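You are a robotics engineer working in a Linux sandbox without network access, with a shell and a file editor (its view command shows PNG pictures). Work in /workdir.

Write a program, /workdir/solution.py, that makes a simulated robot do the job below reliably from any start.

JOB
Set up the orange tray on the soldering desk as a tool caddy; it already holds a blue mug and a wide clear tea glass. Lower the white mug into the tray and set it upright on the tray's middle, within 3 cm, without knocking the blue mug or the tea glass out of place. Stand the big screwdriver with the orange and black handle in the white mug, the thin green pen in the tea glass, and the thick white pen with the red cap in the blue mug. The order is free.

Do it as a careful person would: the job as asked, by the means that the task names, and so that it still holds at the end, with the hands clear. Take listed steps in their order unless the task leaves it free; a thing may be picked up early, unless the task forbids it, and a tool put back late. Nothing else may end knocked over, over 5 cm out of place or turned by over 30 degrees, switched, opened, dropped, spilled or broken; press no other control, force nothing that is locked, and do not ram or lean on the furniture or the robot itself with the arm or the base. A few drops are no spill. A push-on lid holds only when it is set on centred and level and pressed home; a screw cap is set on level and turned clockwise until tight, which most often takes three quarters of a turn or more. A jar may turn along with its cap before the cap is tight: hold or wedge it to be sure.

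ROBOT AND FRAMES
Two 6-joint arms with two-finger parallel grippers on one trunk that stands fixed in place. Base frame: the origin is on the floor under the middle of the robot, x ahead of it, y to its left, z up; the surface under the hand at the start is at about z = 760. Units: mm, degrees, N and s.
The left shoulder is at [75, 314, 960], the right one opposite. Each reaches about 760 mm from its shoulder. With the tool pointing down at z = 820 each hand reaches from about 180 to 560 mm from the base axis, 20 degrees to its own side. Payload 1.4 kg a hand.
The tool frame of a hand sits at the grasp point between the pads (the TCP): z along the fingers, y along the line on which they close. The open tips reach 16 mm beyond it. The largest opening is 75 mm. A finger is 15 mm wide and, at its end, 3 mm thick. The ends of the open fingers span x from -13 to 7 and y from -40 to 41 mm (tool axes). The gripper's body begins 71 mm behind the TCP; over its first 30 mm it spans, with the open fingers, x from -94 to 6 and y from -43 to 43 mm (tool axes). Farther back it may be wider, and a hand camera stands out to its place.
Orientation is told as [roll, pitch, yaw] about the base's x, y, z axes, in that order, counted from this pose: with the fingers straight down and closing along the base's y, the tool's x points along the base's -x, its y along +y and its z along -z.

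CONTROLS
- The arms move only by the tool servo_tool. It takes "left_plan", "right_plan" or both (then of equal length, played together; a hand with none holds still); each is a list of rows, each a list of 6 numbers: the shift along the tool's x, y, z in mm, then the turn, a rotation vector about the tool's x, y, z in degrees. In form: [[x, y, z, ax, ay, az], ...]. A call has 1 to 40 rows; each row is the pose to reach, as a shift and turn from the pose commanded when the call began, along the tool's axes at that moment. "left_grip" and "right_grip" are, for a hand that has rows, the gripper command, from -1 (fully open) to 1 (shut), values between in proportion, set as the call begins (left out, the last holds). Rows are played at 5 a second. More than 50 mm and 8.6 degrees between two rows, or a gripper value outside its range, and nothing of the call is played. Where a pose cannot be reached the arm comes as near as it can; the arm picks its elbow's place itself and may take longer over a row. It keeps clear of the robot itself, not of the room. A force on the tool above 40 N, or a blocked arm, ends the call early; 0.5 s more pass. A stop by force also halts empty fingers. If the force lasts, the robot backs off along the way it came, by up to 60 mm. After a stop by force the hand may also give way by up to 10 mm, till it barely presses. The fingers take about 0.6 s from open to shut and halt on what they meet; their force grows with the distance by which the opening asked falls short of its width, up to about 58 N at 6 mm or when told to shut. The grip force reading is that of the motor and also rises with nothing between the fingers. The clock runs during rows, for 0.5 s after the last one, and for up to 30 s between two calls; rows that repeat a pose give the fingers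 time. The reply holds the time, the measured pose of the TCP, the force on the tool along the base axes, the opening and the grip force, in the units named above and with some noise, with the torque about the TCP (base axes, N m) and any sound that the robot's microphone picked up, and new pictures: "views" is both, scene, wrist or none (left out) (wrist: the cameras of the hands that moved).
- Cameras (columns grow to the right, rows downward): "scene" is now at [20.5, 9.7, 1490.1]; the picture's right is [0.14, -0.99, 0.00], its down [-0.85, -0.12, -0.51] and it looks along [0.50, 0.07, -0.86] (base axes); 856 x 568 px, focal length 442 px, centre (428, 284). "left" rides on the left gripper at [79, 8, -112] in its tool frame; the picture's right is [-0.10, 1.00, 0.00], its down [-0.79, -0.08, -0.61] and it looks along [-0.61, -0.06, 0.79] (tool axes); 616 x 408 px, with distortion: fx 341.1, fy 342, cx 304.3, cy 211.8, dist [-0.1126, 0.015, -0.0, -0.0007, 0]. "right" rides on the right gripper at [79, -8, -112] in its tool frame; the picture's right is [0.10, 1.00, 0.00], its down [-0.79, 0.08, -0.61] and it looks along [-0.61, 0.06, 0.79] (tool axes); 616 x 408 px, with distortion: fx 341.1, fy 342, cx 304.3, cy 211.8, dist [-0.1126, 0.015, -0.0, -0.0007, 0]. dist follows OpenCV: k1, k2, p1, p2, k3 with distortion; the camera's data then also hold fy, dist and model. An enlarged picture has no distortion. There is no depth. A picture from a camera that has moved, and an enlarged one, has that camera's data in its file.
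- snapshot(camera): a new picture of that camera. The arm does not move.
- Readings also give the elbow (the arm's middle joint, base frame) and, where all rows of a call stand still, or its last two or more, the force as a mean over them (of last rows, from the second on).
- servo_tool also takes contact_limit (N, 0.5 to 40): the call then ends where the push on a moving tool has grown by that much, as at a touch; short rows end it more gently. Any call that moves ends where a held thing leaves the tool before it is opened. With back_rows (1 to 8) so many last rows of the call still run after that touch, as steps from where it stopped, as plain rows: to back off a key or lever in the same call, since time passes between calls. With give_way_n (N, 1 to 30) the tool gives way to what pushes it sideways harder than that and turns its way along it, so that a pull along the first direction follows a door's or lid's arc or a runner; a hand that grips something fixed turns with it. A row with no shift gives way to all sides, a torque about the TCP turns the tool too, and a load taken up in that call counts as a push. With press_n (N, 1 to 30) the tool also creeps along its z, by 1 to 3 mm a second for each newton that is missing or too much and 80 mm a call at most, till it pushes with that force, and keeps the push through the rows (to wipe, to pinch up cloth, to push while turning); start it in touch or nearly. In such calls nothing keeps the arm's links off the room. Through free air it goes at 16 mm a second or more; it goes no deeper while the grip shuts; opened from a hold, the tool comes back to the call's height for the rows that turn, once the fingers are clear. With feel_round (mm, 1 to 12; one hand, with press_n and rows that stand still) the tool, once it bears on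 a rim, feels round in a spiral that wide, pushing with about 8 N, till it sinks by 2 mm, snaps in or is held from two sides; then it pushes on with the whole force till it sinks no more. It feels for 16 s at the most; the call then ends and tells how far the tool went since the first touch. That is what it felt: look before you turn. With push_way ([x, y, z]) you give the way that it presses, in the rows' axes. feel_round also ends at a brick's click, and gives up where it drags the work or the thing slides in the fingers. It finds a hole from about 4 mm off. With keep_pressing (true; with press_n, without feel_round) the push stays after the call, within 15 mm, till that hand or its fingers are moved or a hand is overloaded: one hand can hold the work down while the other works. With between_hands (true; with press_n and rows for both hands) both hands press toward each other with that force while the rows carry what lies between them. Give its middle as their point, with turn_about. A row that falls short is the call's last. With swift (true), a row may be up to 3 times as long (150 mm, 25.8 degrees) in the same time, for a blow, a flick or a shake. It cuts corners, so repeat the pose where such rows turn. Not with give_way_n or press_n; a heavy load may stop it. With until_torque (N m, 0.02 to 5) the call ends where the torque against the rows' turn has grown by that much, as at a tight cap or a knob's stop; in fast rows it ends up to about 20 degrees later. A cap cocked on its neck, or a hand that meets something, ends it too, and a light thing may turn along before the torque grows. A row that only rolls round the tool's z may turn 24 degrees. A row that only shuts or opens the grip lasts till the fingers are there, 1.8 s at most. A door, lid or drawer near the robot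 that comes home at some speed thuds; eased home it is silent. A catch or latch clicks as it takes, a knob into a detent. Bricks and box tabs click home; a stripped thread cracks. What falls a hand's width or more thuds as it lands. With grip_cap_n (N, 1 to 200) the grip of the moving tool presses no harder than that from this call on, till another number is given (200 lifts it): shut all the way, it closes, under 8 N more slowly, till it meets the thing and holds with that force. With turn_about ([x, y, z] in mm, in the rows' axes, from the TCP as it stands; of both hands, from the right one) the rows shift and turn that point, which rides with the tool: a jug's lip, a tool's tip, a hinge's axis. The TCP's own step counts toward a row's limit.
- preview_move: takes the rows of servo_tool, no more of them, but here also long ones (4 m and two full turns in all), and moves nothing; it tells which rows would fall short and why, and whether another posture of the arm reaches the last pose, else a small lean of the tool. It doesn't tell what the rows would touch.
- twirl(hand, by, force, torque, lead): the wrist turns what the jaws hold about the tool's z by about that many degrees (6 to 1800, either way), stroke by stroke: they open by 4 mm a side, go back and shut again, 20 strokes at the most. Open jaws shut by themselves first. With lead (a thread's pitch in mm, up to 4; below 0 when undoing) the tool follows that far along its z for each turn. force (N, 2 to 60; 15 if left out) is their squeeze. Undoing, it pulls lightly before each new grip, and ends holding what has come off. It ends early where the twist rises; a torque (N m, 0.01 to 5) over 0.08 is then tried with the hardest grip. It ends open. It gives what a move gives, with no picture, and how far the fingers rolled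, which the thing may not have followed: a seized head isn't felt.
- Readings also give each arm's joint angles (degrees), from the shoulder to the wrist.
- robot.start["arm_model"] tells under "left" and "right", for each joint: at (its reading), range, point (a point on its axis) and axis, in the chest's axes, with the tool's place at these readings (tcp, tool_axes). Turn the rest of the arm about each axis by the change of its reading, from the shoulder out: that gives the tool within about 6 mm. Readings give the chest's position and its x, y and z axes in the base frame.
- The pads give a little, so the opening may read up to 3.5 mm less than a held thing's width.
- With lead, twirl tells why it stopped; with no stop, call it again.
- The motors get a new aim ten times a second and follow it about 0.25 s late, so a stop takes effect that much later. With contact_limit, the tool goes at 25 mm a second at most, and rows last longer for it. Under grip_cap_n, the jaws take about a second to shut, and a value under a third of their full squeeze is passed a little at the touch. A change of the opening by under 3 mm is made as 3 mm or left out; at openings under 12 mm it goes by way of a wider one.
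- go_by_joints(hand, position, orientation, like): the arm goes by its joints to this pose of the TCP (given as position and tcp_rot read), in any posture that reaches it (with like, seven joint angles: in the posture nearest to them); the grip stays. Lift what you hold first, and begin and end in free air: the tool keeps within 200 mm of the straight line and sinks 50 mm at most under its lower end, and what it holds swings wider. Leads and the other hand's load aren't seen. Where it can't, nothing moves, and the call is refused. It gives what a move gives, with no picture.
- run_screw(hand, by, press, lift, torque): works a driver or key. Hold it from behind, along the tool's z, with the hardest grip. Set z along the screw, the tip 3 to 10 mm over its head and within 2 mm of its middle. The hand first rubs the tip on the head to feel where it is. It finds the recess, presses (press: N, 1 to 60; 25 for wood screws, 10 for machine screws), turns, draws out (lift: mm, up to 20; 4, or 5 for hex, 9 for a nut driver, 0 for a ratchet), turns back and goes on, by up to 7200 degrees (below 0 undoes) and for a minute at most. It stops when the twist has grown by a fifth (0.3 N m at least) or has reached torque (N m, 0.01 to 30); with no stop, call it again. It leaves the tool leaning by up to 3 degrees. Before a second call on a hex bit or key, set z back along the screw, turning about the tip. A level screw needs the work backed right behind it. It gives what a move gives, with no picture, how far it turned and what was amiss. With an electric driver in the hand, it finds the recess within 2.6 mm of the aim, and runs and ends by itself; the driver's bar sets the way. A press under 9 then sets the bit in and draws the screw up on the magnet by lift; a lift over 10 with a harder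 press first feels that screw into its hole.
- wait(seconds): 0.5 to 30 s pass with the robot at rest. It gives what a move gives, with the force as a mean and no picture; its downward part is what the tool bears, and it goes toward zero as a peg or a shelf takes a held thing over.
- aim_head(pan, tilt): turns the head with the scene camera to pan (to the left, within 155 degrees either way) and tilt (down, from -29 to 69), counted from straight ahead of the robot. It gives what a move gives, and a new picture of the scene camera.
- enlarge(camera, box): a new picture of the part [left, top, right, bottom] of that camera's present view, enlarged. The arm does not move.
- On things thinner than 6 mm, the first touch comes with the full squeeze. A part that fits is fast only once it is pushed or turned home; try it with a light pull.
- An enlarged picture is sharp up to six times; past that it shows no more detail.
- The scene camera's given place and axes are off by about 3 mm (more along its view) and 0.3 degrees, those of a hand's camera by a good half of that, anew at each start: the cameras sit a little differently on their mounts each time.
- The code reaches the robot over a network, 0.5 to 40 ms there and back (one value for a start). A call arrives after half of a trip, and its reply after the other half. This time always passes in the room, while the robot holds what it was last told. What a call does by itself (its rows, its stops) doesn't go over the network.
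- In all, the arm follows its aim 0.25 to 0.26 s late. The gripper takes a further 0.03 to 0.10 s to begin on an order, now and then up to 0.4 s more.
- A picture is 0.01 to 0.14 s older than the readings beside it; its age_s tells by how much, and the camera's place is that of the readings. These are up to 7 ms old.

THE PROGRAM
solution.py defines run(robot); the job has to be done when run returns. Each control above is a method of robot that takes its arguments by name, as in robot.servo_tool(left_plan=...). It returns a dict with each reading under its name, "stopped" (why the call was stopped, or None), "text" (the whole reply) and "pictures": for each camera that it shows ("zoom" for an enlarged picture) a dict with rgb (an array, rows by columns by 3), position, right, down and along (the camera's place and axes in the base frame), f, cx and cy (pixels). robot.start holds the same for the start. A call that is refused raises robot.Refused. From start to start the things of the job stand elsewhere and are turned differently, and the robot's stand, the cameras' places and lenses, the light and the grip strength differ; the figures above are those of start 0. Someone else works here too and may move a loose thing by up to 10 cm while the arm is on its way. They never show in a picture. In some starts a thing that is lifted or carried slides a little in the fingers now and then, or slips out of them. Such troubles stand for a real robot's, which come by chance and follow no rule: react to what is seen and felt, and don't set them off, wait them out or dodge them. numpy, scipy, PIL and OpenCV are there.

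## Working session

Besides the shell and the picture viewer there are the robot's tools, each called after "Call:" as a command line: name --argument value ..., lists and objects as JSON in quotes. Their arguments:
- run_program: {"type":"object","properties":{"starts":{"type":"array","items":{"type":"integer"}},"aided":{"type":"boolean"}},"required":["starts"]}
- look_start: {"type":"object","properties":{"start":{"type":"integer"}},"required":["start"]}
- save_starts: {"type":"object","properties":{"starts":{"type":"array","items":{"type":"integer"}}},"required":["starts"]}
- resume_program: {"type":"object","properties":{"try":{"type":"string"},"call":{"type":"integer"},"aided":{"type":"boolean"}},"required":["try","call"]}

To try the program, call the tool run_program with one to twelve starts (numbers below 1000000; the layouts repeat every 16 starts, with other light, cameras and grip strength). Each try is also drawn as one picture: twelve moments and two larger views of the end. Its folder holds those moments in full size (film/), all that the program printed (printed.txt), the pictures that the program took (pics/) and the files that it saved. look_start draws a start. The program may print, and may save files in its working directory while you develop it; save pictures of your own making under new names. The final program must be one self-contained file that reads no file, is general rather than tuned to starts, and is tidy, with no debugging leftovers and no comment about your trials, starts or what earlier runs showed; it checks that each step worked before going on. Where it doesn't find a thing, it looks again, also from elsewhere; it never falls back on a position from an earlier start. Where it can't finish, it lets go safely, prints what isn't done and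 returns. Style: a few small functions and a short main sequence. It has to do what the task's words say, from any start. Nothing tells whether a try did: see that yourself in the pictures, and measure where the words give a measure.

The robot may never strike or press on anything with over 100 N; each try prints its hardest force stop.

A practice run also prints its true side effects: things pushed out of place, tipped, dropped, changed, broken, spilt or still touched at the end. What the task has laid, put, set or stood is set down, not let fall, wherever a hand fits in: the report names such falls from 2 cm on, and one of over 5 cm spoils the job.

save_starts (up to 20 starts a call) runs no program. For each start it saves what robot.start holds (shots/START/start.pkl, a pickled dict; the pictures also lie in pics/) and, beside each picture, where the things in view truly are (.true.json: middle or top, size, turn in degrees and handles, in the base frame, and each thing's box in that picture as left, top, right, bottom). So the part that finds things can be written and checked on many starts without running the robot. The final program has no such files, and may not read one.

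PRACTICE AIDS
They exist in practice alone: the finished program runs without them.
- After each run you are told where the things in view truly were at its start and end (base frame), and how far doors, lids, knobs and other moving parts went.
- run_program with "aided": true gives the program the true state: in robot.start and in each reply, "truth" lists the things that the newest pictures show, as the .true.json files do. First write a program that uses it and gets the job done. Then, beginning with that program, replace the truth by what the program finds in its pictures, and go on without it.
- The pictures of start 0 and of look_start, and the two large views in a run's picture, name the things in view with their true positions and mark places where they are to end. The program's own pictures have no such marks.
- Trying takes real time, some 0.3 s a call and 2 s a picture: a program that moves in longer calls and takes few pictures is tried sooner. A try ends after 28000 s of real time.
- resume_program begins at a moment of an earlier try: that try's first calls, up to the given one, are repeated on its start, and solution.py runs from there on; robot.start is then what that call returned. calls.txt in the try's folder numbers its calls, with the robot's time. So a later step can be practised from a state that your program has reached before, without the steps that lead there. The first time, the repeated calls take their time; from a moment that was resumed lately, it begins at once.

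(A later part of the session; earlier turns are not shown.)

Call:
run_program --starts '[48,49,52,53,54,55,56,59]'

```text
start 48: the program ran to its end; ended at 404 s after 176 calls; force stops 0; side effects: none; picture: runs/028_start48/film.png
truly, at the start (base frame, mm): mug middle [496.0, 386.0, 807.0], turned 0.0 degrees; dispatch tray top [495.0, 101.0, 763.0], turned -90.0 degrees; pen middle [467.0, -289.0, 765.0], turned 130.0 degrees; tea glass middle [504.0, 2.0, 809.0], turned -90.0 degrees; cross screwdriver middle [581.0, -108.0, 775.0], turned -5.0 degrees; flux pen middle [384.0, -132.0, 767.0], turned -54.0 degrees; mug middle [513.0, 198.0, 810.0], turned 0.0 degrees; cracked ballast board middle [450.0, -450.0, 772.0], turned -90.0 degrees; desk spares drawer middle [488.0, -500.0, 659.0], slid to 0.0 (shut 0.0, open 312.0); new lamp module middle [450.0, -600.0, 790.0], turned -90.0 degrees; white projector lens shutter middle [742.0, -346.0, 815.0], slid to 0.0 (shut 0.0, open 66.0); brass wool pot middle [645.0, 450.0, 769.0], turned -90.0 degrees; multimeter range dial middle [705.0, -520.0, 806.0], turned to 0.0 degrees (shut 0.0, open 120.0); white projector focus dial middle [800.0, -340.0, 868.0], turned to 0.0 degrees (shut 0.0, open 120.0); soldering iron power switch middle [650.0, 760.0, 788.0], turned to -7.0 degrees (shut -7.0, open 7.0); iron cord switch middle [650.0, 760.0, 772.0], turned -90.0 degrees
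truly, at the end (base frame, mm): mug middle [498.0, 88.0, 810.0], turned -45.0 degrees; dispatch tray top [495.0, 101.0, 763.0], turned -90.0 degrees; pen middle [497.0, 15.0, 831.0], turned -81.0 degrees; tea glass middle [504.0, 5.0, 809.0], turned -90.0 degrees; cross screwdriver middle [463.0, -73.0, 768.0], turned -175.0 degrees; flux pen middle [502.0, 204.0, 834.0], turned 17.0 degrees; mug middle [513.0, 198.0, 810.0], turned 0.0 degrees; new lamp module middle [450.0, -600.0, 790.0], turned -90.0 degrees; cracked ballast board middle [450.0, -450.0, 772.0], turned -90.0 degrees; desk spares drawer middle [488.0, -500.0, 659.0], slid to 0.0 (shut 0.0, open 312.0)
truly, parts that move: desk spares drawer slides from 0 (shut) to 312 (open) mm: 0 at the start, 0 to 0 on the way, 0 at the end; white projector lens shutter slides from 0 (shut) to 66 (open) mm: 0 at the start, 0 to 0 on the way, 0 at the end; multimeter range dial turns from 0 (shut) to 120 (open) degrees: 0 at the start, 0 to 0 on the way, 0 at the end; white projector focus dial turns from 0 (shut) to 120 (open) degrees: 0 at the start, 0 to 0 on the way, 0 at the end; soldering iron power switch turns from -7 (shut) to 7 (open) degrees: -7 at the start, -7 to -7 on the way, -7 at the end; white projector lamp cover turns from 0 (shut) to 105 (open) degrees: -0 at the start, -0 to -0 on the way, -0 at the end; air conditioner remote battery lid turns from 0 (shut) to 105 (open) degrees: -0 at the start, -0 to -0 on the way, -0 at the end; solder spool reel turns from 0 (shut) to 360 (open) degrees: 0 at the start, 0 to 0 on the way, 0 at the end
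Setback: stopped in row 23 (right hand): the held thing left the tool; the commanded pose is now the measured one
Setback: no grip on the screwdriver can be reached
Setback: no grip on the screwdriver can be reached
Setback: no grip on the screwdriver can be reached
Setback: no grip on the screwdriver can be reached
Setback: no grip on the screwdriver can be reached
Setback: no grip on the screwdriver can be reached
Setback: no grip on the screwdriver can be reached
Not in place: screwdriver

start 49: the program ran to its end; ended at 300 s after 128 calls; force stops 0; side effects: none; picture: runs/028_start49/film.png
truly, at the start (base frame, mm): mug middle [467.0, 335.0, 807.0], turned 0.0 degrees; dispatch tray top [545.0, 1.0, 763.0], turned -90.0 degrees; pen middle [456.0, -200.0, 765.0], turned 147.0 degrees; tea glass middle [554.0, -98.0, 809.0], turned -90.0 degrees; cross screwdriver middle [638.0, -306.0, 775.0], turned -74.0 degrees; flux pen middle [459.0, -358.0, 767.0], turned -64.0 degrees; mug middle [563.0, 98.0, 810.0], turned 0.0 degrees; cracked ballast board middle [500.0, -550.0, 772.0], turned -90.0 degrees; solder spool reel middle [695.0, 225.0, 800.0], turned to 0.0 degrees (shut 0.0, open 360.0); brass wool pot middle [695.0, 350.0, 769.0], turned -90.0 degrees; solder spool middle [695.0, 235.0, 790.0], turned -90.0 degrees; dispatch tray middle [545.0, 1.0, 790.0], turned -90.0 degrees; flat rechargeable cell middle [690.0, -530.0, 785.0], turned -90.0 degrees; desk spares drawer middle [538.0, -600.0, 659.0], slid to 0.0 (shut 0.0, open 312.0); white projector lens shutter middle [792.0, -446.0, 815.0], slid to 0.0 (shut 0.0, open 66.0); pry stick middle [794.0, 146.0, 763.0], turned -75.0 degrees
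truly, at the end (base frame, mm): mug middle [553.0, -7.0, 810.0], turned -30.0 degrees; pen middle [557.0, -87.0, 832.0], turned -129.0 degrees; tea glass middle [554.0, -98.0, 809.0], turned -90.0 degrees; cross screwdriver middle [560.0, 25.0, 864.0], turned -130.0 degrees; flux pen middle [560.0, 115.0, 834.0], turned -129.0 degrees; mug middle [563.0, 98.0, 810.0], turned 0.0 degrees; cracked ballast board middle [500.0, -550.0, 772.0], turned -90.0 degrees; new lamp module middle [500.0, -700.0, 790.0], turned -90.0 degrees
truly, parts that move: solder spool reel turns from 0 (shut) to 360 (open) degrees: 0 at the start, 0 to 0 on the way, 0 at the end; desk spares drawer slides from 0 (shut) to 312 (open) mm: 0 at the start, 0 to 0 on the way, 0 at the end; white projector lens shutter slides from 0 (shut) to 66 (open) mm: 0 at the start, 0 to 0 on the way, 0 at the end; air conditioner remote battery lid turns from 0 (shut) to 105 (open) degrees: -0 at the start, -0 to -0 on the way, -0 at the end; air conditioner remote down button slides from 0 (shut) to 3 (open) mm: -0 at the start, -0 to -0 on the way, -0 at the end; shutter key fob down button slides from 0 (shut) to 3 (open) mm: -0 at the start, -0 to -0 on the way, -0 at the end; air conditioner remote up button slides from 0 (shut) to 3 (open) mm: -0 at the start, -0 to -0 on the way, -0 at the end; air conditioner remote power button slides from 0 (shut) to 3 (open) mm: -0 at the start, -0 to -0 on the way, -0 at the end
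Not in place: nothing

start 52: the program ran to its end; ended at 328 s after 145 calls; force stops 0; side effects: none; picture: runs/028_start52/film.png
truly, at the start (base frame, mm): mug middle [521.0, 444.0, 807.0], turned 0.0 degrees; dispatch tray top [495.0, 51.0, 763.0], turned -90.0 degrees; pen middle [459.0, -187.0, 765.0], turned -89.0 degrees; tea glass middle [504.0, -48.0, 809.0], turned -90.0 degrees; cross screwdriver middle [591.0, -295.0, 775.0], turned 71.0 degrees; flux pen middle [454.0, -320.0, 767.0], turned -13.0 degrees; mug middle [513.0, 148.0, 810.0], turned 0.0 degrees; cracked ballast board middle [450.0, -500.0, 772.0], turned -90.0 degrees; desk spares drawer middle [488.0, -550.0, 659.0], slid to 0.0 (shut 0.0, open 312.0); white projector lens shutter middle [742.0, -396.0, 815.0], slid to 0.0 (shut 0.0, open 66.0); brass wool pot middle [645.0, 400.0, 769.0], turned -90.0 degrees; dispatch tray middle [495.0, 51.0, 790.0], turned -90.0 degrees; soldering iron power switch middle [650.0, 710.0, 788.0], turned to -7.0 degrees (shut -7.0, open 7.0); iron cord switch middle [650.0, 710.0, 772.0], turned -90.0 degrees; white projector focus dial middle [800.0, -390.0, 868.0], turned to 0.0 degrees (shut 0.0, open 120.0); multimeter range dial middle [705.0, -570.0, 806.0], turned to 0.0 degrees (shut 0.0, open 120.0)
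truly, at the end (base frame, mm): mug middle [500.0, 42.0, 810.0], turned -37.0 degrees; dispatch tray top [495.0, 51.0, 763.0], turned -90.0 degrees; pen middle [508.0, -36.0, 832.0], turned 70.0 degrees; tea glass middle [504.0, -48.0, 809.0], turned -90.0 degrees; cross screwdriver middle [490.0, 85.0, 864.0], turned -101.0 degrees; flux pen middle [505.0, 150.0, 830.0], turned 40.0 degrees; mug middle [513.0, 148.0, 810.0], turned 0.0 degrees; new lamp module middle [450.0, -650.0, 790.0], turned -90.0 degrees; cracked ballast board middle [450.0, -500.0, 772.0], turned -90.0 degrees; desk spares drawer middle [488.0, -550.0, 659.0], slid to 0.0 (shut 0.0, open 312.0)
truly, parts that move: desk spares drawer slides from 0 (shut) to 312 (open) mm: 0 at the start, 0 to 0 on the way, 0 at the end; white projector lens shutter slides from 0 (shut) to 66 (open) mm: 0 at the start, 0 to 0 on the way, 0 at the end; soldering iron power switch turns from -7 (shut) to 7 (open) degrees: -7 at the start, -7 to -7 on the way, -7 at the end; white projector focus dial turns from 0 (shut) to 120 (open) degrees: 0 at the start, 0 to 0 on the way, 0 at the end; multimeter range dial turns from 0 (shut) to 120 (open) degrees: 0 at the start, 0 to 0 on the way, 0 at the end; white projector lamp cover turns from 0 (shut) to 105 (open) degrees: -0 at the start, -0 to -0 on the way, -0 at the end; air conditioner remote battery lid turns from 0 (shut) to 105 (open) degrees: -0 at the start, -0 to -0 on the way, -0 at the end; solder spool reel turns from 0 (shut) to 360 (open) degrees: 0 at the start, 0 to 0 on the way, 0 at the end
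Setback: the white mug is no longer where it was
Not in place: nothing

start 53: the program ran to its end; ended at 310 s after 137 calls; force stops 0; side effects: none; picture: runs/028_start53/film.png
truly, at the start (base frame, mm): mug middle [518.0, 399.0, 807.0], turned 0.0 degrees; dispatch tray top [495.0, 1.0, 763.0], turned -90.0 degrees; pen middle [456.0, -286.0, 765.0], turned -84.0 degrees; tea glass middle [504.0, -98.0, 809.0], turned -90.0 degrees; cross screwdriver middle [575.0, -326.0, 775.0], turned 116.0 degrees; flux pen middle [383.0, -338.0, 767.0], turned 114.0 degrees; mug middle [513.0, 98.0, 810.0], turned 0.0 degrees; cracked ballast board middle [450.0, -550.0, 772.0], turned -90.0 degrees; rechargeable cell middle [630.0, -490.0, 785.0], turned -90.0 degrees; dispatch tray middle [495.0, 1.0, 790.0], turned -90.0 degrees; flat rechargeable cell middle [640.0, -530.0, 785.0], turned -90.0 degrees; soldering iron power switch middle [650.0, 660.0, 788.0], turned to -7.0 degrees (shut -7.0, open 7.0); iron cord switch middle [650.0, 660.0, 772.0], turned -90.0 degrees; brass wool pot middle [645.0, 350.0, 769.0], turned -90.0 degrees; white projector lens shutter middle [742.0, -446.0, 815.0], slid to 0.0 (shut 0.0, open 66.0); desk spares drawer middle [488.0, -600.0, 659.0], slid to 0.0 (shut 0.0, open 312.0)
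truly, at the end (base frame, mm): mug middle [507.0, -5.0, 810.0], turned -31.0 degrees; dispatch tray top [495.0, 1.0, 763.0], turned -90.0 degrees; pen middle [508.0, -86.0, 832.0], turned 58.0 degrees; tea glass middle [504.0, -98.0, 809.0], turned -90.0 degrees; cross screwdriver middle [515.0, 26.0, 864.0], turned -136.0 degrees; flux pen middle [510.0, 111.0, 833.0], turned 47.0 degrees; mug middle [513.0, 98.0, 810.0], turned 0.0 degrees; cracked ballast board middle [450.0, -550.0, 772.0], turned -90.0 degrees; new lamp module middle [450.0, -700.0, 790.0], turned -90.0 degrees; desk spares drawer middle [488.0, -600.0, 659.0], slid to 0.0 (shut 0.0, open 312.0)
truly, parts that move: soldering iron power switch turns from -7 (shut) to 7 (open) degrees: -7 at the start, -7 to -7 on the way, -7 at the end; white projector lens shutter slides from 0 (shut) to 66 (open) mm: 0 at the start, 0 to 0 on the way, 0 at the end; desk spares drawer slides from 0 (shut) to 312 (open) mm: 0 at the start, 0 to 0 on the way, 0 at the end; air conditioner remote battery lid turns from 0 (shut) to 105 (open) degrees: -0 at the start, -0 to -0 on the way, -0 at the end; white projector lamp cover turns from 0 (shut) to 105 (open) degrees: -0 at the start, -0 to -0 on the way, -0 at the end; white projector focus dial turns from 0 (shut) to 120 (open) degrees: 0 at the start, 0 to 0 on the way, 0 at the end; solder spool reel turns from 0 (shut) to 360 (open) degrees: 0 at the start, 0 to 0 on the way, 0 at the end; air conditioner remote down button slides from 0 (shut) to 3 (open) mm: -0 at the start, -0 to -0 on the way, -0 at the end
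Setback: the white mug is no longer where it was
Not in place: nothing

start 54: the program ran to its end; ended at 293 s after 127 calls; force stops 0; side effects: none; picture: runs/028_start54/film.png
truly, at the start (base frame, mm): mug middle [497.0, 318.0, 807.0], turned 0.0 degrees; dispatch tray top [495.0, 101.0, 763.0], turned -90.0 degrees; pen middle [472.0, -252.0, 765.0], turned -96.0 degrees; tea glass middle [504.0, 2.0, 809.0], turned -90.0 degrees; cross screwdriver middle [550.0, -326.0, 775.0], turned 107.0 degrees; flux pen middle [417.0, -271.0, 767.0], turned 82.0 degrees; mug middle [513.0, 198.0, 810.0], turned 0.0 degrees; cracked ballast board middle [450.0, -450.0, 772.0], turned -90.0 degrees; desk spares drawer middle [488.0, -500.0, 659.0], slid to 0.0 (shut 0.0, open 312.0); new lamp module middle [450.0, -600.0, 790.0], turned -90.0 degrees; brass wool pot middle [645.0, 450.0, 769.0], turned -90.0 degrees; white projector lens shutter middle [742.0, -346.0, 815.0], slid to 0.0 (shut 0.0, open 66.0); multimeter range dial middle [705.0, -520.0, 806.0], turned to 0.0 degrees (shut 0.0, open 120.0); solder spool reel middle [645.0, 325.0, 800.0], turned to 0.0 degrees (shut 0.0, open 360.0); solder spool middle [645.0, 335.0, 790.0], turned -90.0 degrees; soldering iron power switch middle [650.0, 760.0, 788.0], turned to -7.0 degrees (shut -7.0, open 7.0)
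truly, at the end (base frame, mm): mug middle [497.0, 88.0, 810.0], turned -46.0 degrees; dispatch tray top [495.0, 101.0, 763.0], turned -90.0 degrees; pen middle [509.0, 12.0, 832.0], turned -101.0 degrees; tea glass middle [504.0, 2.0, 809.0], turned -90.0 degrees; cross screwdriver middle [500.0, 129.0, 864.0], turned -114.0 degrees; flux pen middle [501.0, 207.0, 834.0], turned 18.0 degrees; mug middle [513.0, 198.0, 810.0], turned 0.0 degrees; new lamp module middle [450.0, -600.0, 790.0], turned -90.0 degrees; cracked ballast board middle [450.0, -450.0, 772.0], turned -90.0 degrees; desk spares drawer middle [488.0, -500.0, 659.0], slid to 0.0 (shut 0.0, open 312.0)
truly, parts that move: desk spares drawer slides from 0 (shut) to 312 (open) mm: 0 at the start, 0 to 0 on the way, 0 at the end; white projector lens shutter slides from 0 (shut) to 66 (open) mm: 0 at the start, 0 to 0 on the way, 0 at the end; multimeter range dial turns from 0 (shut) to 120 (open) degrees: 0 at the start, 0 to 0 on the way, 0 at the end; solder spool reel turns from 0 (shut) to 360 (open) degrees: 0 at the start, 0 to 0 on the way, 0 at the end; soldering iron power switch turns from -7 (shut) to 7 (open) degrees: -7 at the start, -7 to -7 on the way, -7 at the end; white projector focus dial turns from 0 (shut) to 120 (open) degrees: 0 at the start, 0 to 0 on the way, 0 at the end; white projector lamp cover turns from 0 (shut) to 105 (open) degrees: -0 at the start, -0 to -0 on the way, -0 at the end; air conditioner remote battery lid turns from 0 (shut) to 105 (open) degrees: -0 at the start, -0 to -0 on the way, -0 at the end
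Not in place: nothing

start 55: the program ran to its end; ended at 345 s after 150 calls; force stops 0; side effects: none; picture: runs/028_start55/film.png
truly, at the start (base frame, mm): mug middle [532.0, 292.0, 807.0], turned 0.0 degrees; dispatch tray top [495.0, 51.0, 763.0], turned -90.0 degrees; pen middle [504.0, -177.0, 765.0], turned -88.0 degrees; tea glass middle [504.0, -48.0, 809.0], turned -90.0 degrees; cross screwdriver middle [588.0, -230.0, 775.0], turned 108.0 degrees; flux pen middle [450.0, -259.0, 767.0], turned -91.0 degrees; mug middle [513.0, 148.0, 810.0], turned 0.0 degrees; cracked ballast board middle [450.0, -500.0, 772.0], turned -90.0 degrees; desk spares drawer middle [488.0, -550.0, 659.0], slid to 0.0 (shut 0.0, open 312.0); brass wool pot middle [645.0, 400.0, 769.0], turned -90.0 degrees; white projector lens shutter middle [742.0, -396.0, 815.0], slid to 0.0 (shut 0.0, open 66.0); soldering iron power switch middle [650.0, 710.0, 788.0], turned to -7.0 degrees (shut -7.0, open 7.0); dispatch tray middle [495.0, 51.0, 790.0], turned -90.0 degrees; iron cord switch middle [650.0, 710.0, 772.0], turned -90.0 degrees; white projector focus dial middle [800.0, -390.0, 868.0], turned to 0.0 degrees (shut 0.0, open 120.0); multimeter range dial middle [705.0, -570.0, 806.0], turned to 0.0 degrees (shut 0.0, open 120.0)
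truly, at the end (base frame, mm): mug middle [501.0, 60.0, 810.0], turned 30.0 degrees; pen middle [515.0, -41.0, 831.0], turned 37.0 degrees; tea glass middle [504.0, -48.0, 809.0], turned -90.0 degrees; cross screwdriver middle [505.0, 76.0, 864.0], turned -128.0 degrees; flux pen middle [511.0, 156.0, 833.0], turned 42.0 degrees; mug middle [513.0, 148.0, 810.0], turned 0.0 degrees; new lamp module middle [450.0, -650.0, 790.0], turned -90.0 degrees; cracked ballast board middle [450.0, -500.0, 772.0], turned -90.0 degrees; desk spares drawer middle [488.0, -550.0, 659.0], slid to 0.0 (shut 0.0, open 312.0)
truly, parts that move: desk spares drawer slides from 0 (shut) to 312 (open) mm: 0 at the start, 0 to 0 on the way, 0 at the end; white projector lens shutter slides from 0 (shut) to 66 (open) mm: 0 at the start, 0 to 0 on the way, 0 at the end; soldering iron power switch turns from -7 (shut) to 7 (open) degrees: -7 at the start, -7 to -7 on the way, -7 at the end; white projector focus dial turns from 0 (shut) to 120 (open) degrees: 0 at the start, 0 to 0 on the way, 0 at the end; multimeter range dial turns from 0 (shut) to 120 (open) degrees: 0 at the start, 0 to 0 on the way, 0 at the end; white projector lamp cover turns from 0 (shut) to 105 (open) degrees: -0 at the start, -0 to -0 on the way, -0 at the end; air conditioner remote battery lid turns from 0 (shut) to 105 (open) degrees: -0 at the start, -0 to -0 on the way, -0 at the end; solder spool reel turns from 0 (shut) to 360 (open) degrees: 0 at the start, 0 to 0 on the way, 0 at the end
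Setback: the white mug has slid in the fingers
Not in place: nothing

start 56: the program ran to its end; ended at 304 s after 127 calls; force stops 0; side effects: none; picture: runs/028_start56/film.png
truly, at the start (base frame, mm): mug middle [489.0, 471.0, 807.0], turned 0.0 degrees; dispatch tray top [445.0, 101.0, 763.0], turned -90.0 degrees; pen middle [417.0, -220.0, 765.0], turned -99.0 degrees; tea glass middle [454.0, 2.0, 809.0], turned -90.0 degrees; cross screwdriver middle [538.0, -188.0, 775.0], turned 60.0 degrees; flux pen middle [350.0, -197.0, 767.0], turned -109.0 degrees; mug middle [463.0, 198.0, 810.0], turned 0.0 degrees; cracked ballast board middle [400.0, -450.0, 772.0], turned -90.0 degrees; desk spares drawer middle [438.0, -500.0, 659.0], slid to 0.0 (shut 0.0, open 312.0); white projector lens shutter middle [692.0, -346.0, 815.0], slid to 0.0 (shut 0.0, open 66.0); new lamp module middle [400.0, -600.0, 790.0], turned -90.0 degrees; multimeter range dial middle [655.0, -520.0, 806.0], turned to 0.0 degrees (shut 0.0, open 120.0); brass wool pot middle [595.0, 450.0, 769.0], turned -90.0 degrees; white projector focus dial middle [750.0, -340.0, 868.0], turned to 0.0 degrees (shut 0.0, open 120.0); black meter probe middle [685.0, -450.0, 767.0], turned 0.0 degrees; soldering iron power switch middle [600.0, 760.0, 788.0], turned to -7.0 degrees (shut -7.0, open 7.0)
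truly, at the end (base frame, mm): mug middle [449.0, 88.0, 810.0], turned -42.0 degrees; dispatch tray top [445.0, 101.0, 763.0], turned -90.0 degrees; pen middle [455.0, 13.0, 832.0], turned -107.0 degrees; tea glass middle [454.0, 2.0, 809.0], turned -90.0 degrees; cross screwdriver middle [467.0, 98.0, 864.0], turned 179.0 degrees; flux pen middle [456.0, 205.0, 834.0], turned -34.0 degrees; mug middle [463.0, 198.0, 810.0], turned 0.0 degrees; new lamp module middle [400.0, -600.0, 790.0], turned -90.0 degrees; cracked ballast board middle [400.0, -450.0, 772.0], turned -90.0 degrees; desk spares drawer middle [438.0, -500.0, 659.0], slid to 0.0 (shut 0.0, open 312.0); flat rechargeable cell middle [590.0, -430.0, 785.0], turned -90.0 degrees; brass wool pot middle [595.0, 450.0, 769.0], turned -90.0 degrees; rechargeable cell middle [580.0, -390.0, 785.0], turned -90.0 degrees
truly, parts that move: desk spares drawer slides from 0 (shut) to 312 (open) mm: 0 at the start, 0 to 0 on the way, 0 at the end; white projector lens shutter slides from 0 (shut) to 66 (open) mm: 0 at the start, 0 to 0 on the way, 0 at the end; multimeter range dial turns from 0 (shut) to 120 (open) degrees: 0 at the start, 0 to 0 on the way, 0 at the end; white projector focus dial turns from 0 (shut) to 120 (open) degrees: 0 at the start, 0 to 0 on the way, 0 at the end; soldering iron power switch turns from -7 (shut) to 7 (open) degrees: -7 at the start, -7 to -7 on the way, -7 at the end; white projector lamp cover turns from 0 (shut) to 105 (open) degrees: -0 at the start, -0 to -0 on the way, -0 at the end; air conditioner remote battery lid turns from 0 (shut) to 105 (open) degrees: -0 at the start, -0 to -0 on the way, -0 at the end; solder spool reel turns from 0 (shut) to 360 (open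) degrees: 0 at the start, 0 to 0 on the way, 0 at the end
Not in place: nothing

start 59: the program ran to its end; ended at 344 s after 145 calls; force stops 0; side effects: none; picture: runs/028_start59/film.png
truly, at the start (base frame, mm): mug middle [499.0, 359.0, 807.0], turned 0.0 degrees; dispatch tray top [595.0, 51.0, 763.0], turned -90.0 degrees; pen middle [559.0, -181.0, 765.0], turned -108.0 degrees; tea glass middle [604.0, -48.0, 809.0], turned -90.0 degrees; cross screwdriver middle [655.0, -230.0, 775.0], turned -68.0 degrees; flux pen middle [470.0, -290.0, 767.0], turned 96.0 degrees; mug middle [613.0, 148.0, 810.0], turned 0.0 degrees; cracked ballast board middle [550.0, -500.0, 772.0], turned -90.0 degrees; desk spares drawer middle [588.0, -550.0, 659.0], slid to 0.0 (shut 0.0, open 312.0); new lamp module middle [550.0, -650.0, 790.0], turned -90.0 degrees; dispatch tray middle [595.0, 51.0, 790.0], turned -90.0 degrees
truly, at the end (base frame, mm): mug middle [603.0, 36.0, 810.0], turned -39.0 degrees; pen middle [615.0, -38.0, 832.0], turned 32.0 degrees; tea glass middle [605.0, -47.0, 809.0], turned -90.0 degrees; cross screwdriver middle [606.0, 74.0, 864.0], turned -119.0 degrees; flux pen middle [602.0, 160.0, 834.0], turned 19.0 degrees; mug middle [613.0, 148.0, 810.0], turned 0.0 degrees; new lamp module middle [550.0, -650.0, 790.0], turned -90.0 degrees; cracked ballast board middle [550.0, -500.0, 772.0], turned -90.0 degrees
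truly, parts that move: desk spares drawer slides from 0 (shut) to 312 (open) mm: 0 at the start, 0 to 0 on the way, 0 at the end; air conditioner remote battery lid turns from 0 (shut) to 105 (open) degrees: -0 at the start, -0 to -0 on the way, -0 at the end; solder spool reel turns from 0 (shut) to 360 (open) degrees: 0 at the start, 0 to 0 on the way, 0 at the end; air conditioner remote down button slides from 0 (shut) to 3 (open) mm: -0 at the start, -0 to -0 on the way, -0 at the end; shutter key fob down button slides from 0 (shut) to 3 (open) mm: -0 at the start, -0 to -0 on the way, -0 at the end; air conditioner remote up button slides from 0 (shut) to 3 (open) mm: -0 at the start, -0 to -0 on the way, -0 at the end; air conditioner remote power button slides from 0 (shut) to 3 (open) mm: -0 at the start, -0 to -0 on the way, -0 at the end; white projector lens shutter slides from 0 (shut) to 66 (open) mm: 0 at the start, 0 to 0 on the way, 0 at the end
Setback: the screwdriver is no longer where it was
Not in place: nothing
```

```bash
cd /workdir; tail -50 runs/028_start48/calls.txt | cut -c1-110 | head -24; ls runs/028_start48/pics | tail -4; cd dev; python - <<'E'
import glob,cv2,numpy as np
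f=sorted(glob.glob('../runs/028_start48/pics/*zoom*.png'),key=lambda s:int(s.split('/')[-1].split('_')[0]))[-3:-1]
cv2.imwrite('../pics/a.png',np.hstack([cv2.resize(cv2.imread(x),(642,426)) for x in f]))
E
```

```text
127 301.7 s enlarge
128 301.8 s enlarge
129 307.0 s servo_tool
130 312.0 s servo_tool
131 312.7 s servo_tool
132 314.8 s servo_tool
133 315.5 s servo_tool
134 316.2 s servo_tool
135 319.1 s servo_tool
136 321.4 s servo_tool
137 323.7 s servo_tool
138 324.5 s servo_tool
139 326.9 s servo_tool
140 329.3 s servo_tool
141 330.0 s servo_tool
142 330.1 s enlarge
143 336.8 s servo_tool
144 344.6 s servo_tool
145 345.6 s aim_head
146 346.2 s enlarge
147 346.3 s enlarge
148 346.4 s enlarge
149 353.9 s aim_head
150 354.6 s enlarge
205_zoom.json
205_zoom.png
206_zoom.json
206_zoom.png
```

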